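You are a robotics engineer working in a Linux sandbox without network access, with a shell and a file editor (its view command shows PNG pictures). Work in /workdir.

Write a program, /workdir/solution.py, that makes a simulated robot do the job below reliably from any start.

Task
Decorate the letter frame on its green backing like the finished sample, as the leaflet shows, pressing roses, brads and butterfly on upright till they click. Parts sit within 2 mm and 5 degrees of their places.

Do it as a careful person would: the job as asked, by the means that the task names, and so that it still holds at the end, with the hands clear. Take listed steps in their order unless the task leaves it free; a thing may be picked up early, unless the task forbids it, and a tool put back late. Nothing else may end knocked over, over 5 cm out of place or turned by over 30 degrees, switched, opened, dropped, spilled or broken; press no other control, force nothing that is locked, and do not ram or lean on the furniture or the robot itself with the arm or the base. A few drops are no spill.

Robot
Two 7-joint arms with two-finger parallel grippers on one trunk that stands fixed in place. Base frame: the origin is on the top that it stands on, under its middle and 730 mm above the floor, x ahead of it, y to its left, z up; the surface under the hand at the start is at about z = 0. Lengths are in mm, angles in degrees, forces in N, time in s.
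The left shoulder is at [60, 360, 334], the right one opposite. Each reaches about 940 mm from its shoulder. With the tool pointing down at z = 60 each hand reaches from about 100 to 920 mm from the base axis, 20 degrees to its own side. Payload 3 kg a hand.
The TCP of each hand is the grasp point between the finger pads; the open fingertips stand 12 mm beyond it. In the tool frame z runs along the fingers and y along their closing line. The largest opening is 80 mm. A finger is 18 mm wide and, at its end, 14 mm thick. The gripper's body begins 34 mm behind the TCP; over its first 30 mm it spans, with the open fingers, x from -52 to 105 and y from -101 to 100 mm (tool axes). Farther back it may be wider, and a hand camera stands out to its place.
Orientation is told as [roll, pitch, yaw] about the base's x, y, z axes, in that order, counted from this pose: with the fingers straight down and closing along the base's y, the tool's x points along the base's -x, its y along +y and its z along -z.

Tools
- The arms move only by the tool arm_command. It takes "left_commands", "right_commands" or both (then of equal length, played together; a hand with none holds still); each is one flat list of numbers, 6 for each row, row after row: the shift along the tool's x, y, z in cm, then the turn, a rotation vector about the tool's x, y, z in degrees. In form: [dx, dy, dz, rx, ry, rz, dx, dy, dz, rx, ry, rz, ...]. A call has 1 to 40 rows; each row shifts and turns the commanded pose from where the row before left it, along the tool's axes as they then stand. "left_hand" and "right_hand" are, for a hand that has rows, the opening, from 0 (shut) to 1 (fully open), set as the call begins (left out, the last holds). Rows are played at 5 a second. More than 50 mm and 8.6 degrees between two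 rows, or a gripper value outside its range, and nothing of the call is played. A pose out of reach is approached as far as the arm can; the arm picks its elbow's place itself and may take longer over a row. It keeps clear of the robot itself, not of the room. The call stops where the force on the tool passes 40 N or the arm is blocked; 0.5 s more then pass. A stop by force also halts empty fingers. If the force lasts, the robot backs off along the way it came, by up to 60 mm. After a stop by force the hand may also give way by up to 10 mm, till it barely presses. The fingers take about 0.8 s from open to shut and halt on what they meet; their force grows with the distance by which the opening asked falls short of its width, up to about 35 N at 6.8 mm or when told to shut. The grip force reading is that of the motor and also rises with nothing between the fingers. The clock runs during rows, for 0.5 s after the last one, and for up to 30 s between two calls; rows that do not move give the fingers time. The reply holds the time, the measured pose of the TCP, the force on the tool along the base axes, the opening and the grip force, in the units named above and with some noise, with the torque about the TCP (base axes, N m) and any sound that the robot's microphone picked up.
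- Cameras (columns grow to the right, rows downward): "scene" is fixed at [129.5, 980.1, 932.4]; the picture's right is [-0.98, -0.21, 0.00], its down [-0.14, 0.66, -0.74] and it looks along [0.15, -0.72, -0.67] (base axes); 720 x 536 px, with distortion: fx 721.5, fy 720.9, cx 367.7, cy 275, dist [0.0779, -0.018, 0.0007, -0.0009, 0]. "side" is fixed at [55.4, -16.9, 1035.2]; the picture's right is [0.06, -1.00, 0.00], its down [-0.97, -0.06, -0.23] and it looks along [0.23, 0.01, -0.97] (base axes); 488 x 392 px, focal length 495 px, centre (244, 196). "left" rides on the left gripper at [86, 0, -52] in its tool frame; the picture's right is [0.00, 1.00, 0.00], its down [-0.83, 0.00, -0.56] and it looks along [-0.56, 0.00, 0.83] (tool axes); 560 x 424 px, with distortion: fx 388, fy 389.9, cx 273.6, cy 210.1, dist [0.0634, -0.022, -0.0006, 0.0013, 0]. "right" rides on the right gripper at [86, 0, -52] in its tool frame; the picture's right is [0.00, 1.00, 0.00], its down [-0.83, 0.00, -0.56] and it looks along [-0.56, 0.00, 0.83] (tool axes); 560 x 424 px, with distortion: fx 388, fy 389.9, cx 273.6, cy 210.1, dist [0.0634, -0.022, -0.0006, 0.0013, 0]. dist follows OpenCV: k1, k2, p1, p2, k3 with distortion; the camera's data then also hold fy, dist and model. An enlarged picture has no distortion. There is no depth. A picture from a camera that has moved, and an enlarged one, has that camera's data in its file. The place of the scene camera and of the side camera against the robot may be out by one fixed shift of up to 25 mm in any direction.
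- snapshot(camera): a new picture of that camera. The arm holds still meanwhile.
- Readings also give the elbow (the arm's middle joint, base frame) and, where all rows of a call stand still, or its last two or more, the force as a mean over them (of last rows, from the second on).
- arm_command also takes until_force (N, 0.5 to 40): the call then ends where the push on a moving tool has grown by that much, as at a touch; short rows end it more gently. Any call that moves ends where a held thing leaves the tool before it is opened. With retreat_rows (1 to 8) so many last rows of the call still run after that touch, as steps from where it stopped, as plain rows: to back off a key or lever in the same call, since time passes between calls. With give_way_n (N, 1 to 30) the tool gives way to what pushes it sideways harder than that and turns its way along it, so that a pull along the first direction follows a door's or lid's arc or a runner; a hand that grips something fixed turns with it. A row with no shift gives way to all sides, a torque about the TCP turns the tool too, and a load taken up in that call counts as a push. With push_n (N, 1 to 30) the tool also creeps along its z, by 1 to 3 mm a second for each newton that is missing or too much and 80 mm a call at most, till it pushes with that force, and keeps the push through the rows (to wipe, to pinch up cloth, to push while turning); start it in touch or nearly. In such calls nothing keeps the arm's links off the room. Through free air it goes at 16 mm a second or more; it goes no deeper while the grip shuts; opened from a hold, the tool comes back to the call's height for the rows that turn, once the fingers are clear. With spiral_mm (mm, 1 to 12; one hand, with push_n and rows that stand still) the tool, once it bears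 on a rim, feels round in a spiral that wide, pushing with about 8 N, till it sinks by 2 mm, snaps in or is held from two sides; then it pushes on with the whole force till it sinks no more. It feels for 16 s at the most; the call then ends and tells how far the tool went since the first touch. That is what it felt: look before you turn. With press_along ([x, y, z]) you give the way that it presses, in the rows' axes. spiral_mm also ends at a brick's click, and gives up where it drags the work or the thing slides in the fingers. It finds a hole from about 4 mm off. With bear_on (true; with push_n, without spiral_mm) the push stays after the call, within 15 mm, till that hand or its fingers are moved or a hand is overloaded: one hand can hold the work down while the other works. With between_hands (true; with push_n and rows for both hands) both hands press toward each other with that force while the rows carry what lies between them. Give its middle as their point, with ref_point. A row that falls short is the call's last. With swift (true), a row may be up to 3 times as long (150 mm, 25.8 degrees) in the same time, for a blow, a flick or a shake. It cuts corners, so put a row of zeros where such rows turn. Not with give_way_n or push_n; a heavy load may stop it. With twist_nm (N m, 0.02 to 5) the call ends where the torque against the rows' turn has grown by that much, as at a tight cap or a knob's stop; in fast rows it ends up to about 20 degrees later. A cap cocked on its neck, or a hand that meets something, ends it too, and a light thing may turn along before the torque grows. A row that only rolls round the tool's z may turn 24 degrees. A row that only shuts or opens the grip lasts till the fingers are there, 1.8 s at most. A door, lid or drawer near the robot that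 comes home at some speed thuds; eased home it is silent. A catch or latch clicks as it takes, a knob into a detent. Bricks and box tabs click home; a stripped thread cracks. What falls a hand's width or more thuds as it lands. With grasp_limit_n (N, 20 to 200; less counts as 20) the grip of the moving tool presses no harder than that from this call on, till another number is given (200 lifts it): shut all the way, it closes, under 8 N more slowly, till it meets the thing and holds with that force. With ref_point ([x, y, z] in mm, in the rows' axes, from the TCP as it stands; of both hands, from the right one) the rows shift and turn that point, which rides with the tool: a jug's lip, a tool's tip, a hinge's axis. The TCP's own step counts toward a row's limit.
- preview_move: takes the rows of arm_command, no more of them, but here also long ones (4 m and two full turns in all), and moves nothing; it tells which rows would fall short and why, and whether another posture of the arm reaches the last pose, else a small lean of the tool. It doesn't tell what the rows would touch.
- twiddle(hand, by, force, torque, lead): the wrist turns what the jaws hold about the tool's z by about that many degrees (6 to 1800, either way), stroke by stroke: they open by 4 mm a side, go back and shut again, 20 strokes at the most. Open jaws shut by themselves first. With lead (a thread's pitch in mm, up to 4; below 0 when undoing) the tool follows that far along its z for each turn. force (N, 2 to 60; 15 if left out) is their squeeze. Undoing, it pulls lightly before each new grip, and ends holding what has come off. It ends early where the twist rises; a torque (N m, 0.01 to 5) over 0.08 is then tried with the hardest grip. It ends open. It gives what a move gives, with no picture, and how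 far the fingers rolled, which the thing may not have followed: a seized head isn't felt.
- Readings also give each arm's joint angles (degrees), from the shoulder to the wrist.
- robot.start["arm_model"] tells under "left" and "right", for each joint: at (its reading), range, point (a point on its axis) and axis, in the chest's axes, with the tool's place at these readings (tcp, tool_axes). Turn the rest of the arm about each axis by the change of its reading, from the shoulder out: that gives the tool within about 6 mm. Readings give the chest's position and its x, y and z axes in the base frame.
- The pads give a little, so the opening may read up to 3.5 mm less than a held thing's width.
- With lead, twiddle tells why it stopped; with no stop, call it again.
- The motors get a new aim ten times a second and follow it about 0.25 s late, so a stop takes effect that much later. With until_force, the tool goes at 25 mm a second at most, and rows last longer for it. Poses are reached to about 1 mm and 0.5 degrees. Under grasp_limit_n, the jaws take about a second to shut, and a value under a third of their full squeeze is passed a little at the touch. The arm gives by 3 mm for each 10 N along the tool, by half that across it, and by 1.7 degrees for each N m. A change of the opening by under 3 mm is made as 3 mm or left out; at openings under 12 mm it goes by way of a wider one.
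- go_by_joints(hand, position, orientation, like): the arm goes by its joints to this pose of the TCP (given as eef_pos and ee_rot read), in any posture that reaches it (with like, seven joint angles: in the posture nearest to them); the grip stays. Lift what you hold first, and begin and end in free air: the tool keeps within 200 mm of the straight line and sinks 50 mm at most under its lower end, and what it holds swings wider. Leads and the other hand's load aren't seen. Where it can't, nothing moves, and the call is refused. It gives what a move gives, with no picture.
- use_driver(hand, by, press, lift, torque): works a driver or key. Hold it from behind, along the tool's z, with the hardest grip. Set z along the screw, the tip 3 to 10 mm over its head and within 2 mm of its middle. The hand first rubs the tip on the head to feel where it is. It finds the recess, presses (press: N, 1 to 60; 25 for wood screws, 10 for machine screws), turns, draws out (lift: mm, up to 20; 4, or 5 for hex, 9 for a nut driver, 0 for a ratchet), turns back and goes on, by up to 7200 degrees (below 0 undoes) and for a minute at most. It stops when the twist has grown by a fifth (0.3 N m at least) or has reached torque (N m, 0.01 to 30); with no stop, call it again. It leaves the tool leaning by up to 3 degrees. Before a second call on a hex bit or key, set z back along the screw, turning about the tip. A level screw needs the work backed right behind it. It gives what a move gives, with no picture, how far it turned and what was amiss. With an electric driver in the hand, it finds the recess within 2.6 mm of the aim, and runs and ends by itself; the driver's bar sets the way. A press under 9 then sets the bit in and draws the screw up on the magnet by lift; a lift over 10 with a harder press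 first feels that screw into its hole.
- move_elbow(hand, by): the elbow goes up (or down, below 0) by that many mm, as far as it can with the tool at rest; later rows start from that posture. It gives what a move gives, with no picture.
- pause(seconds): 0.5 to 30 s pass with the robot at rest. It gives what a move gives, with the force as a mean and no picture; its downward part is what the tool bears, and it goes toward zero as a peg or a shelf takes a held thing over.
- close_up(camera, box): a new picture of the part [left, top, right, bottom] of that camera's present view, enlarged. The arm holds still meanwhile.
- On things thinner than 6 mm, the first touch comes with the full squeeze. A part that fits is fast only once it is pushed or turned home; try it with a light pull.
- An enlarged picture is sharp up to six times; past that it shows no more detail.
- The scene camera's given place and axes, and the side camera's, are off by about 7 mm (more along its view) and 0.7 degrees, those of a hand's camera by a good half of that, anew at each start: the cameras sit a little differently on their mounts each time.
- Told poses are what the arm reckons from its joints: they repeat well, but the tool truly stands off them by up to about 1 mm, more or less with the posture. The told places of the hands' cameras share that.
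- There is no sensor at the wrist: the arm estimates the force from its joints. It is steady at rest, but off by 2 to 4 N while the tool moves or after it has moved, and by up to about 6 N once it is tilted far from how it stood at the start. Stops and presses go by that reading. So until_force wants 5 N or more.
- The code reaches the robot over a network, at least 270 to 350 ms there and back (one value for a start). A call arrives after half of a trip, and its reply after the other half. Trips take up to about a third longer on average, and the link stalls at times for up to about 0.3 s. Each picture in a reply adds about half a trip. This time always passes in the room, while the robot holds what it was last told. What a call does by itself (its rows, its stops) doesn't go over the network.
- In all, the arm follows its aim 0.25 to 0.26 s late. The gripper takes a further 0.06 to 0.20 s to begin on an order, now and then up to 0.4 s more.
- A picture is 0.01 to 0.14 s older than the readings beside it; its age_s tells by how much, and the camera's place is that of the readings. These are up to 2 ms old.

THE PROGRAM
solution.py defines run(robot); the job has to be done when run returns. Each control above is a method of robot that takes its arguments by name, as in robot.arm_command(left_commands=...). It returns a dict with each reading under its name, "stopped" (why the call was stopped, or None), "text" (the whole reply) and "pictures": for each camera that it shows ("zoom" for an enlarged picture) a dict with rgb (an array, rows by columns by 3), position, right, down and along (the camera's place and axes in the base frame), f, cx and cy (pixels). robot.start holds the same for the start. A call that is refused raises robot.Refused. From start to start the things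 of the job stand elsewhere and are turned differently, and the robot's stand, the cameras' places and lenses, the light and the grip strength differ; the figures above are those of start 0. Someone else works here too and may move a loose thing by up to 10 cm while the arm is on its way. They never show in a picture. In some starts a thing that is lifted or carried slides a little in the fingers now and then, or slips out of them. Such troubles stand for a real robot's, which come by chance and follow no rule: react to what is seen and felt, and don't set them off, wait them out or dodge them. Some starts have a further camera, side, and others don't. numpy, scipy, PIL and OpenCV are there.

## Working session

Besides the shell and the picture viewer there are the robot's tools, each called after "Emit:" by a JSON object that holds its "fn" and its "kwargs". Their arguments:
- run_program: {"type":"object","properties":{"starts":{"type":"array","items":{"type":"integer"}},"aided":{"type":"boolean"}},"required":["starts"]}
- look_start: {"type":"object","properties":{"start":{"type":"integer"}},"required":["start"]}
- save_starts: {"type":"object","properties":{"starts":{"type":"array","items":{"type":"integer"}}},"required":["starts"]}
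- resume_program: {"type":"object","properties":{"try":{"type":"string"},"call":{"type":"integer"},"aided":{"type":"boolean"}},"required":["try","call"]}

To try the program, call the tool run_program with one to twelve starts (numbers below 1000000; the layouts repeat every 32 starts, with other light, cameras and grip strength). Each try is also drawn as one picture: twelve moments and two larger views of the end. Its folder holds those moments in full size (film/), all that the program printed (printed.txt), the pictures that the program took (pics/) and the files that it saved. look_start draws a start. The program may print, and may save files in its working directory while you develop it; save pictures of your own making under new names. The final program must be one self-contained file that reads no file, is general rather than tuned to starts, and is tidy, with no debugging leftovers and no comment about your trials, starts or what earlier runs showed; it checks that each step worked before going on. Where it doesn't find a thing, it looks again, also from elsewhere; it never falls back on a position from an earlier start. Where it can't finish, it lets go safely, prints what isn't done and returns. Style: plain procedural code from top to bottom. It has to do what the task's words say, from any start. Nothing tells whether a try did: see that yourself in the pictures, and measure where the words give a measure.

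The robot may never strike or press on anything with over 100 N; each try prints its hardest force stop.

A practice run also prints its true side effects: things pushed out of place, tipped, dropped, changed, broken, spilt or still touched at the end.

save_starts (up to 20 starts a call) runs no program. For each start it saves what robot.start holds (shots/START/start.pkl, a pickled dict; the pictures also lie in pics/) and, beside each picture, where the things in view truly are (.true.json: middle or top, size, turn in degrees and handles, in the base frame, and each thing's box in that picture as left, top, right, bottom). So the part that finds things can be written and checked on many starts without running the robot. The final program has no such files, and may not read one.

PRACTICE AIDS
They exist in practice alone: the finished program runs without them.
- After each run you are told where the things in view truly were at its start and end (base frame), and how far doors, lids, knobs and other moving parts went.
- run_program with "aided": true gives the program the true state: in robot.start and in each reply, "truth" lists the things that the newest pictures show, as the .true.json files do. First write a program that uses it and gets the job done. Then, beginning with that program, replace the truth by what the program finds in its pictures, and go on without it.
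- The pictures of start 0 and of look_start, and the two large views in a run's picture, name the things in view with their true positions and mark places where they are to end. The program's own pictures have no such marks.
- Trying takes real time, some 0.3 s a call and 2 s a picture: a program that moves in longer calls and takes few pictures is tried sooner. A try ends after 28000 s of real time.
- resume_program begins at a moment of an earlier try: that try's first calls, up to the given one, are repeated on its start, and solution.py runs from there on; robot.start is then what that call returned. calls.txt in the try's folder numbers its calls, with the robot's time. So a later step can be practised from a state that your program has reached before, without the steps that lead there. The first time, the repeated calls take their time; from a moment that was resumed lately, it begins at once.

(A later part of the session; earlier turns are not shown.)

```bash
cd /workdir && cat src/60_planning*
```

```text
# ---------------------------------------------------------------- choosing a grip

HOVER, STATION, NUDGE = 45.0, 130.0, 42.0
LEANS = (0, 25, 45, 49, 52, 54, -11, -22)
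HOPELESS = 160.0


def way_out(R):
    """The direction in which open fingers leave a part: upward, within the plane of their pads."""
    return R @ unit((UP @ R - [0, 0, 1]) * [1, 0, 1])


def station(p, R):
    """The tool's place from which the camera looks down on a grip."""
    return p + STATION * way_out(R) - 15 * R[:, 0]


def hand_boxes(width, opening):
    """Boxes, in the tool's axes and to one side, that cover a finger between shut and open, and the gripper's body."""
    near, far = width / 2, opening / 2
    return np.array([[(-9, near, -10), (9, far + 14, 12)], [(-10, near + 8, -22), (10, far + 22, -6)],
                     [(-10, near + 13, -40), (10, far + 29, -16)], [(-24, 0, -110), (24, 101, -34)],
                     [(-52, 0, -75), (-24, 17, -44.5)], [(66, 0, -75), (106, 21, -33)]])


def ground_gap(job, p, R, width, opening):
    """How far the hand's lowest corner stays over whatever surface lies under it, at a grip and just before it."""
    boxes = hand_boxes(width, opening)
    corners = np.array([(x, side * y, high[2]) for low, high in boxes for x in np.linspace(low[0], high[0], 4)
                        for y in np.linspace(low[1], high[1], 5) for side in (1, -1)]) @ R.T + p
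    corners = corners[:, None] + np.r_[np.outer((0, 3, 6), way_out(R)), np.outer((-4, -8), R[:, 2])]
    return (corners[..., 2] - level_at(job, corners, 2.0)).min()


def obstacles(job, but):
    """Points on all parts but one, and on the frame's pegs."""
    parts = [part for part in job.loose + seated_parts(job)[1:] if part is not but]
    points = [np.r_[SHAPES[part.kind].cloud[::2], SHAPES[part.kind].top[::2, :3]] @ part.R.T + part.p for part in parts]
    frame = job.seats[0].part
    return np.concatenate(points + [np.array(FRAME_PEGS) @ frame.R.T + frame.p if frame else np.zeros((0, 3))])


def part_gap(points, p, R, width, opening):
    """How near the hand comes to these points, at a grip and on its way there."""
    points = points[(points[:, 2] > p[2] - 20) & (norm(points[:, :2] - p[:2], axis=1) < 130)]
    q = (points - p - np.array([0, 12, 24])[:, None, None] * way_out(R)) @ R
    q[..., 1] = abs(q[..., 1])
    return min(box_distance(q, low, high).min(initial=20.0) for low, high in hand_boxes(width, opening))


def crowding(gap):
    return 10 * max(1 - gap / 5, 0) ** 2 + 25 * (gap < 0.7)


def levelled(R):
    return twist(unit(np.cross(R[:, 2], UP)) * tilt_of(R)) @ R


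def lift_for(job, p, R, width):
    """How far a grip has to be raised for the hand to stay off the ground."""
    return max(0.8 - ground_gap(job, p, R, width, width + 9), 0)


def raised(job, places, R, width, spare, cost, square=False):
    """A grip at the one of these places that has to be raised least; beyond so many spare mm it soon loses its hold."""
    lifts = [lift_for(job, p, R, width) for p in places]
    lift, index = min(lifts), np.argmin(lifts)
    cost += (index > 0) + lift / 2 + 20 * max(lift - spare, 0)
    return SimpleNamespace(p=places[index] + lift * UP, R=R, width=width, square=square, cost=cost)


def lowest_edge(R, lean):
    """From the tool's place to the middle of the fingertips' lowest edge."""
    return R @ (-9 * np.clip(lean / 35, -1, 1), 0, FINGERTIP)


def grips_on_tipped(job, part):
    """Grips round the waist of a round part that lies tipped over, best of all across its axis."""
    spec = KINDS[part.kind]
    for angle, lean in product(range(0, 360, 15), LEANS):
        R, crosswise = tool_axes(heading(part.R[:, 2]) + angle, lean), angle % 180 == 0
        across = np.array([-0.5, 0.5]) * spec.grips[0][3] if crosswise else spec.shape.cloud @ part.R.T @ R[:, 1]
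        middle = part.p + spec.waist * part.R[:, 2]
        middle += R[:, 1] * ((across.min() + across.max()) / 2 - (middle - part.p) @ R[:, 1])
        yield raised(job, [middle - R @ (-3, 0, 8)], R, np.ptp(across), 3.0, 2.0 * (not crosswise))


def usual_grips(job, part):
    """The grips that suit a kind of part, with the tool square to it or leaning, and tilted with it or level."""
    spec, flat = KINDS[part.kind], tilt_of(part.R) <= 13
    if spec.waist and not flat:
        yield from grips_on_tipped(job, part)
        if tilt_of(part.R) > 30:
            return
    for (u, v, angle, width), flip, lean in product(spec.grips, (-90, 90), LEANS):
        for axes in [part.R] if flat else [part.R, levelled(part.R)]:
            R, square = axes @ tool_axes(angle + flip, lean), lean == 0 and flat
            level = spec.tips[1] if square else spec.tips[0]
            low_side = width / 2 * abs(R[:, 1] @ part.R[:, 2])
            p = part.p + part.R @ (u, v, level) - lowest_edge(R, lean) - low_side * UP
            places = [p + shift * R[:, 0] for shift in ((0, 4, -4) if square and spec.waist else (0,))]
            yield raised(job, places, R, width, spec.tips[2] - level, 3.0 * (axes is not part.R), square)


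def pinch(points, places, R):
    """How the pads meet a part's points when they shut at each of these places.

    Gives the middle and the width along the closing line, how far inside the pads' rims they bear, and how far askew.
    """
    q = np.float32(points @ R) - np.float32(places @ R)[:, None]
    inside, rows = np.minimum(9 - abs(q[..., 0]), 11 - abs(q[..., 2] - 1)), np.arange(len(q))
    ends, bites, spots = [], [], []
    for side in (-1, 1):
        outward = np.where(inside > -1, side * q[..., 1], -99)
        ends.append(outward.max(1))
        bearing = inside - 10 * np.maximum(ends[-1][:, None] - outward - 0.6, 0)
        bites.append(bearing.max(1))
        spots.append(q[rows, bearing.argmax(1), ::2])
    width = ends[0] + ends[1]
    return (ends[1] - ends[0]) / 2, width, np.minimum(*bites), norm(spots[0] - spots[1], axis=1) / np.maximum(width, 1)


def grips_by_form(job, part):
    """Grips worked out from a flat part's outline, for when it lies so that the usual ones are hard to get."""
    shape = SHAPES[part.kind]
    points = shape.walls @ part.R.T + part.p
    floor = np.r_[middle_of(part)[:2], points[:, 2].min() + 0.8]
    rolls, heights = ((0, -4, 4, -8, 8), (0, 4)) if tilt_of(part.R) > 3 else ((0,), (0,))
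    for yaw, lean, roll, height in product(range(0, 360, 10), LEANS, rolls, heights):
        R = turn(2, yaw) @ turn(0, roll) @ tool_axes(0, lean)
        places = floor + height * UP + np.outer(np.arange(-shape.radius, shape.radius, 2), turn(2, yaw)[:, 0]) - lowest_edge(R, lean)
        middles, widths, bites, skews = pinch(points, places, R)
        for index in np.flatnonzero((bites > 2) & (skews < 0.3) & (widths > 8) & (widths < 68))[::1 if lean > 40 else 3]:
            p = places[index] + middles[index] * R[:, 1]
            p += UP * lift_for(job, p, R, widths[index])
            (middle,), (width,), (bite,), (skew,) = pinch(points, p[None], R)
            if bite > 1.2 and skew < 0.3 and abs(width - widths[index]) < 1.5:
                off_middle = norm(((middle_of(part) - p - lowest_edge(R, lean)) @ R)[::2]) * (0.6 if KINDS[part.kind].soft else 0.15)
                cost = 4 + 6 * max(4 - bite, 0) ** 1.5 + 20 * skew + off_middle + 10 * (part_gap(points, p, R, width + 4, width + 9) < 1)
                yield SimpleNamespace(p=p + middle * R[:, 1], R=R, width=float(width), square=False, cost=cost)


def held_as(part, p, R):
    """A part's pose in the axes of a tool at this pose."""
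    return (part.p - p) @ R, R.T @ part.R


def tool_for(hold, p, R):
    """The tool's pose that brings a part, held like this, to a pose."""
    return p - R @ hold[1].T @ hold[0], R @ hold[1].T


def seat_pose(job, seat):
    base = job.backing if seat.base == "backing" else job.seats[0].part
    return base.p + base.R @ seat.place, base.R


def righting(axis):
    """The lean that stands a held part up best, given its axis in the tool's axes, and the tilt that remains."""
    lean = np.clip(wrap(np.degrees(np.arctan2(axis[0], -axis[2])) - 15) + 15, -22, 52)
    return lean, np.degrees(np.arccos(np.clip(tool_axes(0, lean)[2] @ axis, -1, 1)))


def resting_tilt(kind, tilt):
    """The tilt at which a part comes to rest when it is let go at this one."""
    topples = tilt > (27 if "rose" in kind else 40)
    return min([rest for rest in KINDS[kind].tipped if topples and rest > 35], key=lambda rest: abs(rest - tilt - 15), default=0)


def reach_cost(job, hand, p, R, width, near=REST):
    """How hard it is for an arm to work at a pose and at its station; and the posture for the station."""
    J, cost = best_posture(job, hand, p, R, near, -40, 0.3, width + 9)
    if cost > 100:
        return np.inf, None
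    J, above = best_posture(job, hand, station(p, R), R, J, 0, 6, width + 9)
    return cost + above / 2, J


def cost_of(plan):
    return plan.cost


def alike(plan, hand, grip, degrees):
    return plan.hand == hand and np.trace(grip.R @ plan.R.T) > 1 + 2 * np.cos(np.radians(degrees))


def cheapest_plan(job, part, seat, grips, liked=None, liking=0.0):
    """The best hand and grip to take a part straight to its seat, or else to a free spot where it will lie better.

    Plans like a given one get a bonus, so that the choice does not waver with each new picture.
    """
    spec, points, goal = KINDS[part.kind], obstacles(job, part), seat_pose(job, seat)
    plans = []
    for grip, hand in product([grip for grip in grips if grip.cost < 60], job.calibrated):
        hold = held_as(part, grip.p, grip.R)
        failures = sum(alike(failed, hand, grip, 12) and norm(failed.p - grip.p) < 12 for failed in job.failures)
        bonus = liking * alike(liked, hand, grip, 25) + 3 * alike(liked, hand, grip, 8) if liked else 0
        cost = grip.cost + (hand != job.hand) + 10 * failures - bonus
        tilt_left = righting(hold[1][:, 2])[1]
        in_vain = resting_tilt(part.kind, tilt_left) > max(tilt_of(part.R) - 20, 0)
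        detour = 18 + 6 * seat.detours + tilt_left / 3 + (25 + liking) * in_vain
        plans.append(SimpleNamespace(**{**vars(grip), "cost": cost + detour}, hand=hand, turns=None))
        for spin in range(0, 360, max(spec.period, 30)) if grip.square else ():
            p, R = tool_for(hold, goal[0], goal[1] @ turn(2, spin))
            plans.append(SimpleNamespace(**{**vars(grip), "cost": cost}, hand=hand, turns=turn(2, spin), goal=(p, R)))
    best = SimpleNamespace(cost=HOPELESS, turns=None)
    for plan in sorted(plans, key=cost_of):
        if plan.cost < best.cost:
            plan.cost += crowding(part_gap(points, plan.p, plan.R, plan.width, plan.width + 9))
        if plan.turns is not None and plan.cost < best.cost:
            plan.cost += crowding(part_gap(points, *plan.goal, plan.width, plan.width + 5))
        if plan.turns is not None and plan.cost < best.cost:
            plan.cost += reach_cost(job, plan.hand, *plan.goal, plan.width)[0]
        if plan.cost < best.cost:
            cost, plan.posture = reach_cost(job, plan.hand, plan.p, plan.R, plan.width)
            plan.cost += cost
            best = min(best, plan, key=cost_of)
    return best


def best_plan(job, part, seat, liked=None, liking=0.0):
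    """The best plan with a usual grip or, if that is a poor one, with a grip by the part's form."""
    plans = [cheapest_plan(job, part, seat, usual_grips(job, part), liked, liking)]
    if not KINDS[part.kind].waist and part.kind != "frame" and plans[0].cost > 22 - liking:
        plans.append(cheapest_plan(job, part, seat, grips_by_form(job, part), liked, liking))
    best = min(plans, key=cost_of)
    if best.cost >= HOPELESS:
        lose(job, part, part.p)
        raise Setback(f"there is no way to grip the {part.kind}")
    return best


def hemmed_in(job, part, seat, limit):
    """Whether a part lies so near an arm's foot that grips on it keep failing, or all cost more than a limit."""
    if part.kind == "frame" or seat.nudges == 3 or foot_distance(middle_of(part)) > 46:
        return False
    if sum(norm(failed.p - part.p) < 50 for failed in job.failures) > seat.nudges + 1:
        return True
    kinds = [usual_grips] if KINDS[part.kind].waist else [usual_grips, grips_by_form]
    return all(cheapest_plan(job, part, seat, grips(job, part)).cost > limit for grips in kinds)


def path_gap(points, shift, others):
    """How near a part's points come to those of the others, seen from above, while it is shifted."""
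    return min(norm(others[:, None, :2] - (points[::3] + share * shift)[:, :2], axis=2).min(initial=9.0) for share in (0.3, 0.65, 1))


def shift_cost(job, part, shift, others):
    """How little a shift helps a part away from the arms' feet, off the mat's edge and past the other parts."""
    cloud = SHAPES[part.kind].cloud
    points = cloud @ part.R.T + part.p
    levels = level_at(job, points + shift)
    caught = (levels > np.maximum(level_at(job, points), points[:, 2] - 2)).any()
    return (0.7 * max(60 - foot_distance(middle_of(part) + shift), 0) + 45 * caught + 1.5 * np.ptp(levels[cloud[:, 2] < 1])
            + crowding(path_gap(points, shift, others)))


def nudges(job, part):
    """The ways to push a part along with a finger's side: with the inside of an open one, or with the outside of a shut one."""
    shape, others = SHAPES[part.kind], obstacles(job, part)
    points, middle = shape.walls @ part.R.T + part.p, middle_of(part)
    for yaw, side in product(heading(job.backing.R[:, 1]) + np.arange(-90, 91, 15), (1, -1)):
        outward, along = turn(2, yaw)[:, 0], side * turn(2, yaw)[:, 1]
        if foot_distance(middle + NUDGE * along) < foot_distance(middle) + 8:
            continue
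        base_cost = shift_cost(job, part, NUDGE * along, others)
        for lean, aside, (opening, face) in product((35, 39, 42, 45, 49, 54), (-4, 0, 2, 4, 8), ((80, -40), (0, 14))):
            R = tool_axes(yaw, lean)
            p = np.r_[middle[:2], points[:, 2].min() + 1.5] + aside * outward - lowest_edge(R, lean)
            (centre,), (width,), _, _ = pinch(points, p[None], R)
            way = p + centre * R[:, 1] + np.outer(np.linspace(-3, NUDGE, 3) - width / 2 - face, along)
            lift = max(lift_for(job, place, R, opening) for place in way)
            way[:, 2] += lift
            missed = np.clip(1 - pinch(points, way[0] + np.outer((1, 2.5, 4, 5.5), UP), R)[1] / shape.radius, 0, 1).mean()
            gaps = [part_gap(points, way[0], R, opening, opening)] + [part_gap(others, place, R, opening, opening) for place in way]
            cost = base_cost + (9 * aside / shape.radius) ** 2 + lift + 70 * missed + sum(map(crowding, gaps))
            yield SimpleNamespace(p=way[0], end=way[-1], R=R, opening=opening, cost=cost)


def best_nudge(job, part):
    """The nudge that helps most and is easy for an arm, with the hand and the posture for it."""
    best = SimpleNamespace(cost=HOPELESS)
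    for nudge, hand in product(sorted(nudges(job, part), key=cost_of), job.calibrated):
        if nudge.cost < best.cost:
            cost, posture = reach_cost(job, hand, nudge.p, nudge.R, nudge.opening - 9)
            cost += nudge.cost + (hand != job.hand)
            if cost < best.cost:
                cost += reach_cost(job, hand, nudge.end, nudge.R, nudge.opening - 9, posture)[0]
                best = min(best, SimpleNamespace(**{**vars(nudge), "cost": cost}, hand=hand, posture=posture), key=cost_of)
    if best.cost >= HOPELESS:
        raise Setback(f"there is no way to push the {part.kind} clear")
    return best


def way_onto_mat(job, hand, part):
    """The tool's place, not far off, at which the held part is over a clear stretch of the mat, away from the arms' feet."""
    (p, R), others, ways = pose(job, hand), obstacles(job, part), []
    points = SHAPES[part.kind].cloud @ part.R.T + part.p
    for length, angle in product((40, 55, 70, 90), range(-105, 106, 15)):
        shift = length * turn(2, angle)[:, 0] + (6.3 - points[:, 2].min()) * UP
        lift = lift_for(job, p + shift, R, part.width)
        uneven = (level_at(job, points + shift, 8) != 6) | (level_at(job, points + shift, -8) != 6)
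        gaps = [path_gap(points, shift, others) - 4] + [part_gap(others, p + share * shift, R, part.width, part.width + 9) for share in (0.5, 1)]
        cost = 60 * uneven.mean() + 0.3 * max(85 - foot_distance(middle_of(part) + shift), 0) + length / 15 + 2 * lift + sum(map(crowding, gaps))
        ways.append(SimpleNamespace(p=p + shift + lift * UP, cost=cost))
    ways = sorted(ways, key=cost_of)[:15]
    return min(ways, key=lambda way: way.cost + reach_cost(job, hand, way.p, R, part.width, joints_now(job, hand))[0]).p


def free_spots(job, part):
    """A few spots, well apart, where a part would lie on the mat with room round it."""
    shape = SHAPES[part.kind]
    spots = np.array([(u, v, -8) for u in range(-330, 331, 15) for v in range(-150, 121, 15)]) @ job.backing.R.T + job.backing.p
    rim = spots[:, None] + np.c_[circle(min(shape.radius, 110) + 22, count=16), np.zeros(16)]
    uneven = (level_at(job, rim) != 6).mean(1) + (level_at(job, spots) != 6)
    room = np.min([norm(spots - other.p, axis=1) - SHAPES[other.kind].radius for other in job.loose if other is not part]
                  + [np.full(len(spots), 200.0)], 0) - shape.radius
    leeway = np.minimum(foot_distance(spots) - 50, room_distance(job, spots) + 40)
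    costs = 60 * uneven + np.maximum(50 - room, 0) / 2 + np.maximum(130 - leeway, 0) / 12 + norm(spots - middle_of(part), axis=1) / 200
    for _ in range(6):
        index = costs.argmin()
        yield spots[index], costs[index]
        costs = costs + 100 * (norm(spots - spots[index], axis=1) < 50)


def prospect(job, part, spot, R):
    """The cost of taking a part on to its seat once it has been let go over a spot, turned like this."""
    seat = next(seat for seat in job.seats if seat.kind == part.kind and not seat.part)
    R = twist(unit(np.cross(UP, R[:, 2])) * (resting_tilt(part.kind, tilt_of(R)) - tilt_of(R))) @ R
    part.p, part.R = resting(SHAPES[part.kind], R, spot), R
    return cheapest_plan(job, part, seat, usual_grips(job, part)).cost


def way_to_lay_down(job, hand, part):
    """The tool's pose and the posture for laying the held part down, as upright as may be, and handy for the next grip."""
    shape, lean, width = SHAPES[part.kind], righting(part.hold[1][:, 2])[0], part.width
    points, ways = obstacles(job, part), []
    for (spot, cost), yaw in product(list(free_spots(job, part)), range(0, 360, 30)):
        R = tool_axes(yaw, lean)
        p = resting(shape, R @ part.hold[1], spot) - R @ part.hold[0]
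        p = p + UP * (lift_for(job, p, R, width) + 0.3)
        reach, posture = reach_cost(job, hand, p, R, width, joints_now(job, hand))
        cost += reach + crowding(part_gap(points, p, R, width, width + 9))
        ways.append(SimpleNamespace(p=p, R=R, posture=posture, spot=spot, cost=cost))
    best = SimpleNamespace(cost=np.inf)
    for way in sorted(ways, key=cost_of)[:20]:
        if way.cost + 4 < best.cost:
            way.cost += prospect(job, part, way.spot, way.R @ part.hold[1])
            best = min(best, way, key=cost_of)
    if best.cost == np.inf:
        raise Setback("there is no free spot within reach")
    return best.p, best.R, best.posture
```

```bash
cd /workdir && cat src/70_handling* src/44_kinds*
```

```text
# ---------------------------------------------------------------- picking up and laying down

# How firmly a held part is taken to keep its pose, in the tool's axes. One picture cannot tell x from z; parts slide along z.
FIRM_HOLD = [6, 1, 1, 1.5, 1.5, 1.5]
SOFT_HOLD = [6, 1, 1, 1.5, 1.5, 10]
LOOSE_HOLD = [0.7, 0.7, 0.7, 0.05, 0.05, 0.01]


def look_at(job, hand, part):
    """An enlarged picture of a part, in which the others count as hidden unless they lie lower on the work."""
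    others = [other for other in job.loose if other is not part] + [
        other for other in seated_parts(job)[1:] if other is not part and other.p[2] > part.p[2] - 4]
    return without(photograph(job, hand, middle_of(part), 2.4 * SHAPES[part.kind].radius + 30), others, 1.0)


def recognise(job, part, view):
    """Finds a part anew near its known place, in a picture from above."""
    point = grounded(job, middle_of(part))
    seen = spot_frame(view) if part.kind == "frame" else identify(view, [part.kind], point, 8)
    unmoved = guess_near(view, part.kind, part.p, part.R)
    if unmoved.share > 0.5 and unmoved.merit > (seen.merit if seen else 13):
        seen = unmoved
    if part.kind != "frame" and (not seen or seen.share < 0.6 or seen.off > 0.18):
        seen = max([guess for guess in (seen, identify(view, SMALL_KINDS, point, 8)) if guess], key=merit_of, default=None)
    if not seen or seen.kind != part.kind:
        lose(job, part, part.p)
        if seen:
            note_part(job, seen)
        raise Setback(f"the {part.kind} is not where it was seen")
    part.p, part.R = seen.p, seen.R


def settle(job, views, part):
    """Takes a part to lie flat where it nearly does so, unless it may be bridging the mat's edge."""
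    shape = SHAPES[part.kind]
    points = shape.cloud @ part.R.T + part.p
    levels = np.r_[level_at(job, points, 2), level_at(job, points, -2)]
    even = np.ptp(levels) == 0
    if levels.max() < 10 and tilt_of(part.R) < (13 if KINDS[part.kind].waist else 6 * even):
        R = levelled(part.R)
        level = levels[np.argmin(abs(levels - (middle_of(part) - R @ shape.middle)[2]))]
        p = resting(shape, R, np.r_[middle_of(part)[:2], level])
        part.p, part.R, _ = refine(views, shape, p, R, [0, 0, 5 if even or abs(level - part.p[2]) < 2 else 0.1, 50, 50, 0], FINE_STEPS)


def rise(job, hand):
    """Takes a hand that is low down back up to where it can swing freely."""
    p, R = pose(job, hand)
    legs = []
    if p[2] < 62:
        p = p + 25 * (UP if job.held else way_out(R))
        legs.append((p, R, 60))
    if p[2] < 125:
        p = p + way_out(R) * (145 - p[2]) / way_out(R)[2] - 15 * R[:, 0]
        for way in (legs + [(p, R, 150)], legs):
            if way and arm_stays_clear(job, hand, way):
                slide(job, hand, way, 1)
                break
        if pose(job, hand)[0][2] < 90:
            reach_by_joints(job, hand, p, R, joints_now(job, hand))


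def leads_on(job, earlier, plan):
    """Whether the hand can go straight on to a plan's grip from where it stands for an earlier one."""
    legs = [(plan.p + height * way_out(plan.R), plan.R, 25) for height in (HOVER, 0)]
    leads = alike(earlier, plan.hand, plan, 25) and arm_stays_clear(job, plan.hand, legs)
    if not leads and alike(earlier, plan.hand, plan, 25):
        job.failures.append(plan)
    return leads


def approach(job, part, seat):
    """Brings a hand over a part, measures how it lies, and gives the plan for gripping it."""
    plan = best_plan(job, part, seat)
    for liking in (5, 15, 30, 50):
        hand, job.trying = plan.hand, plan
        go_to(job, hand, station(plan.p, plan.R), plan.R, plan.posture)
        if KINDS[part.kind].soft:
            play(job, hand, [STILL] * 5, 80)
        views = [look_at(job, hand, part)]
        recognise(job, part, views[0])
        plan = best_plan(job, part, seat, plan, liking)
        if leads_on(job, job.trying, plan):
            move(job, hand, plan.p + HOVER * way_out(plan.R), plan.R, opening=round(plan.width + 9))
            views.append(look_at(job, hand, part))
            part.share = measure(views, part)
            if min(appraise(view, part.kind, part.p, part.R).share for view in views) < 0.3:
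                lose(job, part, part.p)
                raise Setback(f"the {part.kind} does not show as it should")
            settle(job, views, part)
            plan, job.trying = best_plan(job, part, seat, plan, liking + 6), plan
            if leads_on(job, job.trying, plan):
                return plan
            rise(job, hand)
    raise Setback(f"there is no settled way to grip the {part.kind}")


def nudge_clear(job, part):
    """Pushes a part away from an arm's foot with the side of a finger, and looks where it has got to."""
    rise(job, job.hand)
    nudge = best_nudge(job, part)
    go_to(job, nudge.hand, station(nudge.p, nudge.R), nudge.R, nudge.posture)
    recognise(job, part, look_at(job, nudge.hand, part))
    nudge = best_nudge(job, part)
    hand, p, R = nudge.hand, nudge.p, nudge.R
    go_to(job, hand, station(p, R), R, nudge.posture)
    move(job, hand, p + HOVER * way_out(R), R, opening=nudge.opening)
    descend(job, hand, [(p + 6 * way_out(R), R, 25), (p, R, 15)], 1.5)
    reached = pose(job, hand)[0]
    if norm(reached - p) < 4:
        slide(job, hand, [(nudge.end + max(reached[2] - p[2], 0) * UP, R, 15)], until_force=15)
        part.p = part.p + (pose(job, hand)[0] - reached) * [0.9, 0.9, 0]
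        slide(job, hand, [(pose(job, hand)[0] - 3 * unit(nudge.end - p), R, 15)])
    draw_back(job, hand)
    play(job, hand, [STILL] * 4, 80)
    rise(job, hand)
    recognise(job, part, look_at(job, hand, part))


def follow_hand(job):
    """Keeps the pose of the held part up to date."""
    p, R = pose(job, job.hand)
    job.held.p, job.held.R = p + R @ job.held.hold[0], R @ job.held.hold[1]


def load_balls(part):
    """Balls, in the tool's axes, that cover a held part."""
    shape = SHAPES[part.kind]
    cells = np.unique(np.rint(np.r_[shape.cloud, shape.top[:, :3]][:, :2] / 24), axis=0) * 24
    centres = np.c_[cells, np.full(len(cells), shape.middle[2])] @ part.hold[1].T + part.hold[0]
    return np.c_[np.full(len(cells), 7), centres, np.full(len(cells), 16)]


def firm_hold(part):
    return SOFT_HOLD if KINDS[part.kind].soft else FIRM_HOLD


def shape_in_hand(job):
    """The held part's form; a soft one is squashed along the closing line."""
    part, shape = job.held, SHAPES[job.held.kind]
    if not KINDS[part.kind].soft:
        return shape
    line = part.hold[1][1]
    squash = np.eye(3) - np.clip(1 - opening_now(job, job.hand) / part.width, 0, 0.3) * np.outer(line, line)
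    return SimpleNamespace(**{**vars(shape), "cloud": shape.cloud @ squash, "top": np.c_[shape.top[:, :3] @ squash, shape.top[:, 3:]]})


def sense_hold(job, firmness, share_before=0.0):
    """Looks at the part in the fingers and learns how it sits there; gives how far it has shifted and tipped.

    If it has moved or shows worse than before, it is looked for as having slid or swung between the pads.
    """
    part, shape = job.held, shape_in_hand(job)
    follow_hand(job)
    view = photograph(job, job.hand, middle_of(part), 2.2 * shape.radius + 20)
    tcp, axes = view.tool

    def fit(firmness, drop=0, pitch=0):
        swung = twist(pitch * axes[:, 1])
        p, R, share = refine([view], shape, tcp + swung @ (part.p - tcp) - drop * UP, swung @ part.R, firmness, axes=axes)
        return SimpleNamespace(p=p, R=R, share=share, shift=norm(p + R @ shape.middle - middle_of(part)))

    best = fit(firmness)
    if best.share < max(share_before - 0.12, 0.4) or share_before and best.shift > 1:
        slid = [best] + [fit(firmness, drop) for drop in (-3, 3, 6)]
        swung = [fit(LOOSE_HOLD, drop, pitch) for drop in (-3, 0, 3, 6) for pitch in (0, -14, 14)]
        best = (slid + swung)[np.argmax([fit.share + 0.06 for fit in slid] + [fit.share for fit in swung])]
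    if KINDS[part.kind].soft and best.share < 0.45 and appraise(view, part.kind, part.p, part.R).off > 0.35:
        give_up_load(job)
    tipped = tilt_of(part.R.T @ best.R)
    if best.share > 0.3:
        part.p, part.R = best.p, best.R
    part.hold, part.share = held_as(part, tcp, axes), best.share
    return best.shift, tipped


def shut_gently(job, hand, width):
    """Shuts the fingers to a width, and a millimetre further each time till they feel a soft part; tells whether they do.

    The jaws make no step under 3 mm, so they open a little between two tries.
    """
    for opening in round(width) - np.arange(4):
        play(job, hand, [STILL] * 7, opening, grasp_limit_n=25)
        for _ in range(3):
            play(job, hand, [STILL])
            if job.now[hand + "_finger_force"] > 0.35:
                return True
        play(job, hand, [STILL] * 4, opening + 5)
    return False


def grasp(job, part, plan):
    """Grips a part as planned, and learns how it sits in the fingers."""
    hand, spec, job.trying = plan.hand, KINDS[part.kind], plan
    legs = [(plan.p + HOVER * way_out(plan.R), plan.R, 25), (plan.p + 6 * way_out(plan.R), plan.R, 25), (plan.p, plan.R, 15)]
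    touched = descend(job, hand, legs, 1.5, opening=round(plan.width + 9))
    if norm(pose(job, hand)[0] - plan.p) > 3:
        raise Setback(f"the fingers did not get down to the {part.kind}")
    if touched:
        slide(job, hand, [(pose(job, hand)[0] + 0.8 * UP, plan.R, 25)])
    if spec.soft:
        holds, part.width = shut_gently(job, hand, plan.width - spec.squeeze), plan.width
    else:
        squeeze = spec.squeeze if plan.square or spec.waist else 7.5
        play(job, hand, [STILL] * 7, plan.width - squeeze, grasp_limit_n=spec.force)
        part.width, may_roll = opening_now(job, hand) + 1.3, spec.waist and not plan.square
        holds = part.width > 7.5 and job.now[hand + "_finger_force"] > 1 and (may_roll or abs(part.width - plan.width) < 4.5)
    if not holds:
        raise Setback(f"the fingers did not close on the {part.kind} as they should")
    part.grip = opening_now(job, hand)
    p, R = pose(job, hand)
    part.p = part.p + R[:, 1] * ((p - plan.p) @ R[:, 1])
    job.held, part.hold = part, held_as(part, p, R)
    sense_hold(job, firm_hold(part) if plan.square else LOOSE_HOLD)
    job.load[hand] = load_balls(part)


def lift_off(job):
    """Lifts the gripped part. A soft one is held too lightly to feel, so a look has to tell whether it came along."""
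    rise(job, job.hand)
    if KINDS[job.held.kind].soft:
        sense_hold(job, SOFT_HOLD, job.held.share)
    job.trying = None


def release(job):
    """Opens the fingers a little and draws them away from the part."""
    hand, part = job.hand, job.held
    follow_hand(job)
    job.held, job.load[hand] = None, NO_LOAD
    play(job, hand, [STILL] * 3, max(part.width + 5, opening_now(job, hand) + 5))
    draw_back(job, hand)


def draw_back(job, hand):
    """Draws the fingers straight out from a part, up to about the height of hovering."""
    p, R = pose(job, hand)
    slide(job, hand, [(p + 24 * way_out(R), R, 40), (p + (HOVER + 5) * way_out(R), R, 130)], 1)
    job.aim[hand] = pose(job, hand)


def hard_to_hold(part):
    """Whether a flat, rigid part lies off the mat by an arm's foot, where the fingertips only just catch it."""
    spec = KINDS[part.kind]
    return not spec.waist and not spec.soft and part.p[2] < 5 and foot_distance(middle_of(part)) < 70


def ease_onto_mat(job):
    """Carries the held part onto the mat so low that it would come to no harm if it slipped."""
    hand, (p, R) = job.hand, pose(job, job.hand)
    goal = way_onto_mat(job, hand, job.held)
    level = max(p[2], goal[2]) + 3.5
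    slide(job, hand, [(np.r_[p[:2], level], R, 25), (np.r_[goal[:2], level], R, 60)])
    descend(job, hand, [(goal, R, 12)], 2.5)
    job.trying = None
    release(job)
    rise(job, hand)


def lay_down(job):
    """Lays the held part on a free spot of the mat, as upright as the grip allows."""
    hand, part = job.hand, job.held
    play(job, hand, [STILL])
    sense_hold(job, LOOSE_HOLD, part.share)
    p, R, posture = way_to_lay_down(job, hand, part)
    go_to(job, hand, station(p, R), R, posture)
    move(job, hand, p + HOVER * UP, R)
    descend(job, hand, [(p + 10 * UP, R, 25), (p, R, 12)], 2.5)
    release(job)
    rise(job, hand)
SHAPES = make_shapes()


def kind_of(name, tint, tips, grips, waist=None, tipped=(), period=360, press=None, force=25, squeeze=80):
    """What there is to know about a kind of part.

    tint: its colour; tips: the lowest level for the fingertips, the one that its seat needs, and the highest;
    grips: the middle, direction and width of each grip that suits its seat;
    waist: where a round part is held when it lies tipped over; tipped: the tilts at which it then rests;
    press: how it is pressed on, if it is to click; force and squeeze: how hard and how far the fingers may shut on it.
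    """
    return SimpleNamespace(shape=SHAPES[name], tint=np.array(tint), tips=tips, grips=grips, waist=waist, tipped=tipped, period=period,
                           press=press, force=force, squeeze=squeeze, soft=squeeze < 6)


def brad_kind(name, tint, width, waist, tipped, period=360, press="from above"):
    """A brad's rim has sixteen facets; it keeps its turn only when gripped across two of them."""
    grips = [(0, 0, angle, width) for angle in np.arange(11.25, 180, 22.5)]
    return kind_of(name, tint, (2.5, 4, 5.8), grips, waist, tipped, period, press, 40)


def rose_kind(name, tint, width, waist, tilt, press="held", squeeze=7.5):
    grips = [(0, 0, angle, width) for angle in range(0, 180, 15)]
    return kind_of(name, tint, (5, 6, 9), grips, waist, (tilt, 180), 360, press, 25, squeeze)


KINDS = {
    "frame": kind_of("frame", (-0.05, 0.03), (1.6, 1.6, 3), [(-60, 4, 0, 44), (60, 4, 0, 44), (0, 81, 90, 42), (0, -77, 90, 50)]),
    "curled swirl": kind_of("curled swirl", (0.40, -0.28), (3, 3, 6), [(1.9, -16.2, 44, 12.3), (0, 12, 0, 28.5)]),
    "long swirl": kind_of("long swirl", (0.42, -0.30), (3, 3, 6), [(8.4, 0.1, 174, 12.6), (6.6, -8.1, 164, 13)]),
    "letter": kind_of("letter", (0.44, -0.42), (6, 9.5, 10.3), [(0, 4, 0, 45.6)]),
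    "butterfly": kind_of("butterfly", (0.53, -0.56), (4.5, 7, 7.8), [(0, -1.1, 90, 26.5)], press="from above"),
    "collar": kind_of("collar", (-0.13, -0.43), (2, 2, 3),
                      [(*turn(2, a)[:2, 0] * 2.5, a + 1.4, 48.9) for a in range(0, 360, 72)], tipped=(28, 50), period=72, squeeze=0.9),
    "pearl": brad_kind("pearl", (0.10, -0.10), 14, 7, (98, 125, 150, 175), 1, "held"),
    "brass brad": brad_kind("brass brad", (0.39, -0.64), 17.6, 5, (33, 90, 180)),
    "steel brad": brad_kind("steel brad", (0.12, -0.08), 17.6, 5, (33, 90, 180)),
    "teal rose": rose_kind("teal rose", (-0.32, -0.21), 23.6, 12, 62),
    "pink rose": rose_kind("pink rose", (0.52, 0.02), 32, 13, 45),
    "cream rose": rose_kind("cream rose", (0.11, -0.32), 35.8, 14, 38, "from above", 2.8)}

# The leaflet's order: each part, what it sits on, its place there, and how far its pegs stand up.
DESIGN = [
    ("frame", "backing", (0, 0, 0), 8),
    ("curled swirl", "frame", (-65, 70, 8), 5), ("long swirl", "frame", (65, -60, 8), 5), ("letter", "backing", (0, 0, 0), 5),
    ("butterfly", "frame", (0, 81, 8), 5), ("collar", "frame", (60, 40, 8), 13), ("collar", "frame", (-60, -26, 8), 13),
    ("pearl", "frame", (70, 78, 8), 5), ("pearl", "frame", (47, 89, 8), 5),
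    ("brass brad", "frame", (-20, -75, 8), 5), ("steel brad", "frame", (4, -75, 8), 5), ("steel brad", "frame", (28, -75, 8), 5),
    ("teal rose", "frame", (-62, 21, 8), 5), ("teal rose", "frame", (63, -5, 8), 5), ("teal rose", "frame", (-55, -78, 8), 5),
    ("pink rose", "frame", (60, 40, 16), 5), ("cream rose", "frame", (-60, -26, 16), 5)]
FRAME_PEGS = [(-74, 78, 13), (-59, 50, 13), (72.5, -45, 13), (63, -84, 13)] + [
    (u, v, z + rise) for kind, base, (u, v, z), rise in DESIGN if base == "frame" and "swirl" not in kind]
ORANGE_TINT = np.array([0.40, -0.635])
```

```bash
cd /workdir && cat src/80_seating* src/90_run*
```

```text
# ---------------------------------------------------------------- setting parts on their pegs

FEELING = np.r_[[(0, 0)], circle(1.4, count=6)[[0, 3, 1, 4, 2, 5]], circle(2.6, count=6) @ turn(2, 30)[:2, :2]]


def look_past_load(job):
    follow_hand(job)
    return without(photograph(job, job.hand), [job.held], 3.0)


def turn_from_seat(job, seat, part):
    return wrap(heading(seat_pose(job, seat)[1].T @ part.R[:, 0]), KINDS[part.kind].period)


def misplacement(job, seat, part):
    """How far a part is from its seat: sideways, in height at its worst point, and in turn."""
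    p, cloud = seat_pose(job, seat)[0], SHAPES[part.kind].cloud
    heights = (cloud @ part.R.T + part.p - p)[:, 2] - cloud[:, 2]
    return norm((middle_of(part) - p)[:2]), abs(heights).max(), abs(turn_from_seat(job, seat, part))


def in_place(job, seat, part, turn_allowed=3.8):
    aside, height, turned = misplacement(job, seat, part)
    return aside < 2.2 and height < 3.5 and turned < turn_allowed


def lower_onto_pegs(job, seat, p, R):
    """Lowers the held part onto its pegs; while it stands on top of them, lifts it and tries a little to the side."""
    hand, play_room = job.hand, 3.2 if KINDS[seat.kind].press else 2.6
    depth = -0.3 if seat.kind == "letter" else 0.8
    for offset in FEELING:
        goal = p + np.r_[offset, 0]
        legs = [(goal + (seat.rise + 3.5) * UP, R, 25), (goal - depth * UP, R, 10)]
        if offset.any():
            slide(job, hand, [(job.aim[hand][0] + 3 * UP, R, 15), legs.pop(0)])
        if not descend(job, hand, legs, play_room + depth) or pose(job, hand)[0][2] - p[2] < play_room:
            return
    raise Setback(f"the {seat.kind} does not find its pegs")


def thread_onto_peg(job, seat, p, R):
    """Lowers a soft part onto its peg. It is held too lightly to feel a miss, so a look part way down has to tell."""
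    hand, part, share = job.hand, job.held, job.held.share
    descend(job, hand, [(p + (seat.rise + 3.5) * UP, R, 25), (p + (seat.rise - 3.3) * UP, R, 8)], 1.5, rest=1)
    shift, tipped = sense_hold(job, SOFT_HOLD, share)
    if pose(job, hand)[0][2] - p[2] > seat.rise - 1.3 or shift > 1.9 or tipped > 9 or part.share < max(share - 0.25, 0.3):
        raise Setback(f"the {seat.kind} has missed its peg")
    descend(job, hand, [(p - 0.8 * UP, R, 10)], 4)


def press_home(job, hand, deepest, hardest):
    """Presses straight down, a little harder each time, till there is a click or the tool sinks too deep; then eases off.

    The arm bends aside under load, so its aim follows the sideways force that builds up.
    """
    (start, R), first = job.aim[hand], job.now[hand + "_wrist_force"]
    while not job.clicked and pose(job, hand)[0][2] > deepest:
        p, force = job.aim[hand][0], job.now[hand + "_wrist_force"]
        step = np.r_[0.12 * np.subtract(force, first)[:2], -np.clip(0.3 * (hardest - force[2]), 1, 3)]
        if force[2] > hardest - 1 or norm(force) > 36 or norm(p + step - pose(job, hand)[0]) > 19 or slide(job, hand, [(p + step, R, 8)], 2):
            break
    slide(job, hand, [(np.r_[start[:2], max(pose(job, hand)[0][2] - 1.3, job.aim[hand][0][2])], R, 20)], 1)


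def inspect(job, seat, part):
    """Measures a part that was just let go, from close by and from above, first of all as sitting on its seat."""
    views = [look_at(job, job.hand, part)]
    rise(job, job.hand)
    views.append(look_at(job, job.hand, part))
    p, R, _ = refine(views, SHAPES[part.kind], seat_pose(job, seat)[0], levelled(part.R), [0.3, 0.3, 0.5, 0.3, 0.3, 0.02], FINE_STEPS)
    seated = np.mean([appraise(view, part.kind, p, R).share for view in views])
    part.share = measure(views, part)
    if seated > part.share - 0.05:
        part.p, part.R, part.share = p, R, seated


def mount(job, seat, turns):
    """Carries the held part to its seat, sets it on its pegs and looks how it sits."""
    hand, part = job.hand, job.held

    def goal():
        p, R = seat_pose(job, seat)
        return tool_for(part.hold, p, R @ turns)

    p, R = goal()
    posture = reach_cost(job, hand, p, R, part.width, joints_now(job, hand))[1]
    if posture is None:
        raise Setback(f"the seat of the {part.kind} is out of reach with this grip")
    go_to(job, hand, station(p, R), R, posture)
    views = [look_past_load(job)]
    locate_work(job, views, 3)
    p, R = goal()
    move(job, hand, p + HOVER * UP, R)
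    views.append(look_past_load(job))
    if not locate_work(job, views, 1.5) and part.kind != "frame":
        job.work_in_doubt = True
        raise Setback("the frame does not show where it should be")
    share = part.share
    if sense_hold(job, firm_hold(part), share)[1] > 7 or part.share < max(share - 0.25, 0.3):
        raise Setback(f"the {part.kind} has slid in the fingers")
    p, R = goal()
    (thread_onto_peg if KINDS[part.kind].soft else lower_onto_pegs)(job, seat, p, R)
    if KINDS[part.kind].press == "held":
        press_home(job, hand, min(p[2] - 0.6, pose(job, hand)[0][2] - 1.5), 30)
    release(job)
    inspect(job, seat, part)


def turn_on_peg(job, seat):
    """Turns the held part, which sits on its peg, the right way round, and looks how it then sits."""
    part, (p, R) = job.held, pose(job, job.hand)
    spin = turn(2, -turn_from_seat(job, seat, part))
    slide(job, job.hand, [(part.p + spin @ (p - part.p), spin @ R, 10)], 2)
    release(job)
    inspect(job, seat, part)


def press_from_above(job, seat, part):
    """Presses a part that sits on its peg with the shut fingertips, and looks how it then sits."""
    hand, R = job.hand, tool_axes(heading(-pose(job, job.hand)[1][:, 0]))
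    p = np.r_[middle_of(part)[:2], seat_pose(job, seat)[0][2] + SHAPES[part.kind].cloud[:, 2].max() + FINGERTIP]
    move(job, hand, p + 25 * UP, R, opening=0)
    descend(job, hand, [(p + 6 * UP, R, 25), (p - 3 * UP, R, 8)], 7)
    press_home(job, hand, p[2] - 9, 36)
    draw_back(job, hand)
    play(job, hand, [STILL] * 3, 50)
    inspect(job, seat, part)
# ---------------------------------------------------------------- the job

def new_job(robot):
    """All that the program knows and learns."""
    pictures = robot.start["pictures"]
    job = SimpleNamespace(
        robot=robot, now=robot.start, random=np.random.default_rng(0), hand="left", held=None, trying=None,
        fixed_cameras=[pictures[name]["position"] for name in ("scene", "side") if name in pictures],
        backing=SimpleNamespace(kind="backing", p=np.array([350.0, 110, 14]), R=turn(2, -90)),
        seats=[SimpleNamespace(kind=kind, base=base, place=np.array(place, float), rise=rise, part=None, detours=0, nudges=0, flaw=None)
               for kind, base, place, rise in DESIGN],
        loose=[], failures=[], calibrated=[], lost_at=None, clicked=False, work_in_doubt=False,
        lens={hand: {key: pictures[hand][key] for key in ("f", "cx", "cy")} for hand in HANDS},
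        load={hand: NO_LOAD for hand in HANDS}, fix={hand: np.zeros(6) for hand in HANDS},
        cast={hand: np.zeros(2) for hand in HANDS}, bias={hand: np.zeros(3) for hand in HANDS})
    job.aim = {hand: pose(job, hand) for hand in HANDS}
    return job


def attempt(step, *arguments, tries=2):
    """Runs a step until it comes off, a few times at most; tells whether it did."""
    for _ in range(tries):
        try:
            step(*arguments)
            return True
        except Setback as trouble:
            print(f"Setback: {trouble}")
    return False


def free_hand(job):
    """Gets the working hand clear, and lays down what it still holds."""
    if not job.held and opening_now(job, job.hand) < 70:
        play(job, job.hand, [STILL] * 3, opening_now(job, job.hand) + 8)
    rise(job, job.hand)
    if job.held:
        lay_down(job)


def set_down_here(job):
    """Lowers the held part straight down till it touches, and lets go."""
    p, R = pose(job, job.hand)
    descend(job, job.hand, [(p - min(p[2] - 12, 190) * UP, R, 25)], 2.5)
    release(job)
    rise(job, job.hand)


def recover(job):
    """After a setback: remembers the grip that failed, frees the hand, and finds the work again if need be."""
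    if job.trying:
        job.failures.append(job.trying)
        job.trying = None
    if not attempt(free_hand, job, tries=3) and job.held:
        attempt(set_down_here, job, tries=1)
    if job.work_in_doubt:
        job.work_in_doubt = not attempt(find_work, job)


def advance(job, seat, part):
    """Takes a loose part to its seat, or to a free spot where it will lie better; tells whether it now sits."""
    clicks = KINDS[seat.kind].press
    plan = None if hemmed_in(job, part, seat, 140) else approach(job, part, seat)
    if not plan or hemmed_in(job, part, seat, 76):
        seat.nudges += 1
        nudge_clear(job, part)
        return False
    if not in_place(job, seat, part) and not (job.clicked and misplacement(job, seat, part)[0] < 4):
        grasp(job, part, plan)
        if (clicks or part.kind == "collar") and in_place(job, seat, part, 15):
            turn_on_peg(job, seat)
        elif plan.turns is None and hard_to_hold(part) and not seat.detours:
            seat.detours += 1
            ease_onto_mat(job)
            return False
        else:
            lift_off(job)
            if plan.turns is None:
                seat.detours += 1
                lay_down(job)
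                return False
            mount(job, seat, plan.turns)
    for _ in range(2):
        if clicks and not job.clicked and part.share > 0.3 and in_place(job, seat, part):
            press_from_above(job, seat, part)
    if not (clicks and job.clicked or part.share > 0.3 and in_place(job, seat, part)):
        raise Setback(f"the {part.kind} does not sit on its pegs")
    if clicks and not job.clicked:
        seat.flaw = "gave no click"
    elif misplacement(job, seat, part)[2] > 5:
        seat.flaw = "seems to sit turned"
    return True


def fill(job, seat):
    """Gets a part onto one seat, looking for it and trying anew as needed."""
    job.clicked = False
    for _ in range(12):
        part = loose_part(job, seat.kind)
        if not part:
            return
        try:
            if advance(job, seat, part):
                forget(job, part)
                part.p, part.R = seat_pose(job, seat)[0], levelled(part.R)
                seat.part, job.trying = part, None
                rise(job, job.hand)
                return
        except Setback as trouble:
            print(f"Setback: {trouble}")
            recover(job)


def can_take_part(job, seat):
    """Whether all that lies under a seat is there."""
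    collars = [other for other in job.seats if other.kind == "collar" and norm(other.place + 8 * UP - seat.place) < 1]
    return seat is job.seats[0] or all(other.part for other in job.seats[:1] + collars)


def check_unfastened(job):
    """Looks whether the swirls and the letter, which only rest on their pegs, are still in place."""
    hand = stand_to_see(job, job.calibrated, job.backing.p, NEARER)[0]
    locate_work(job, [photograph(job, hand)], 3)
    for seat in job.seats[1:4]:
        if seat.part:
            seen = guess_near(look_at(job, hand, seat.part), seat.kind, *seat_pose(job, seat))
            aside, _, turned = misplacement(job, seat, seen)
            if seen.share < 0.3 or aside > 3.5 or turned > 8:
                lose(job, seat.part, seen.p)
                seat.part = None


def run(robot):
    job = new_job(robot)
    if attempt(find_backing, job):
        for hand in HANDS:
            if attempt(calibrate_hand, job, hand):
                sweep(job, hand)
    if job.calibrated:
        for seat in job.seats:
            if can_take_part(job, seat):
                fill(job, seat)
        if job.seats[0].part and attempt(check_unfastened, job):
            for seat in job.seats[1:4]:
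                if not seat.part:
                    fill(job, seat)
    for hand in HANDS:
        attempt(park, job, hand)
    flaws = [f"the {seat.kind} at {seat.place[:2].tolist()} {seat.flaw if seat.part else 'is missing'}"
             for seat in job.seats if seat.flaw or not seat.part]
    print("Not done: " + "; ".join(flaws) if flaws else "All parts are in place.")
```

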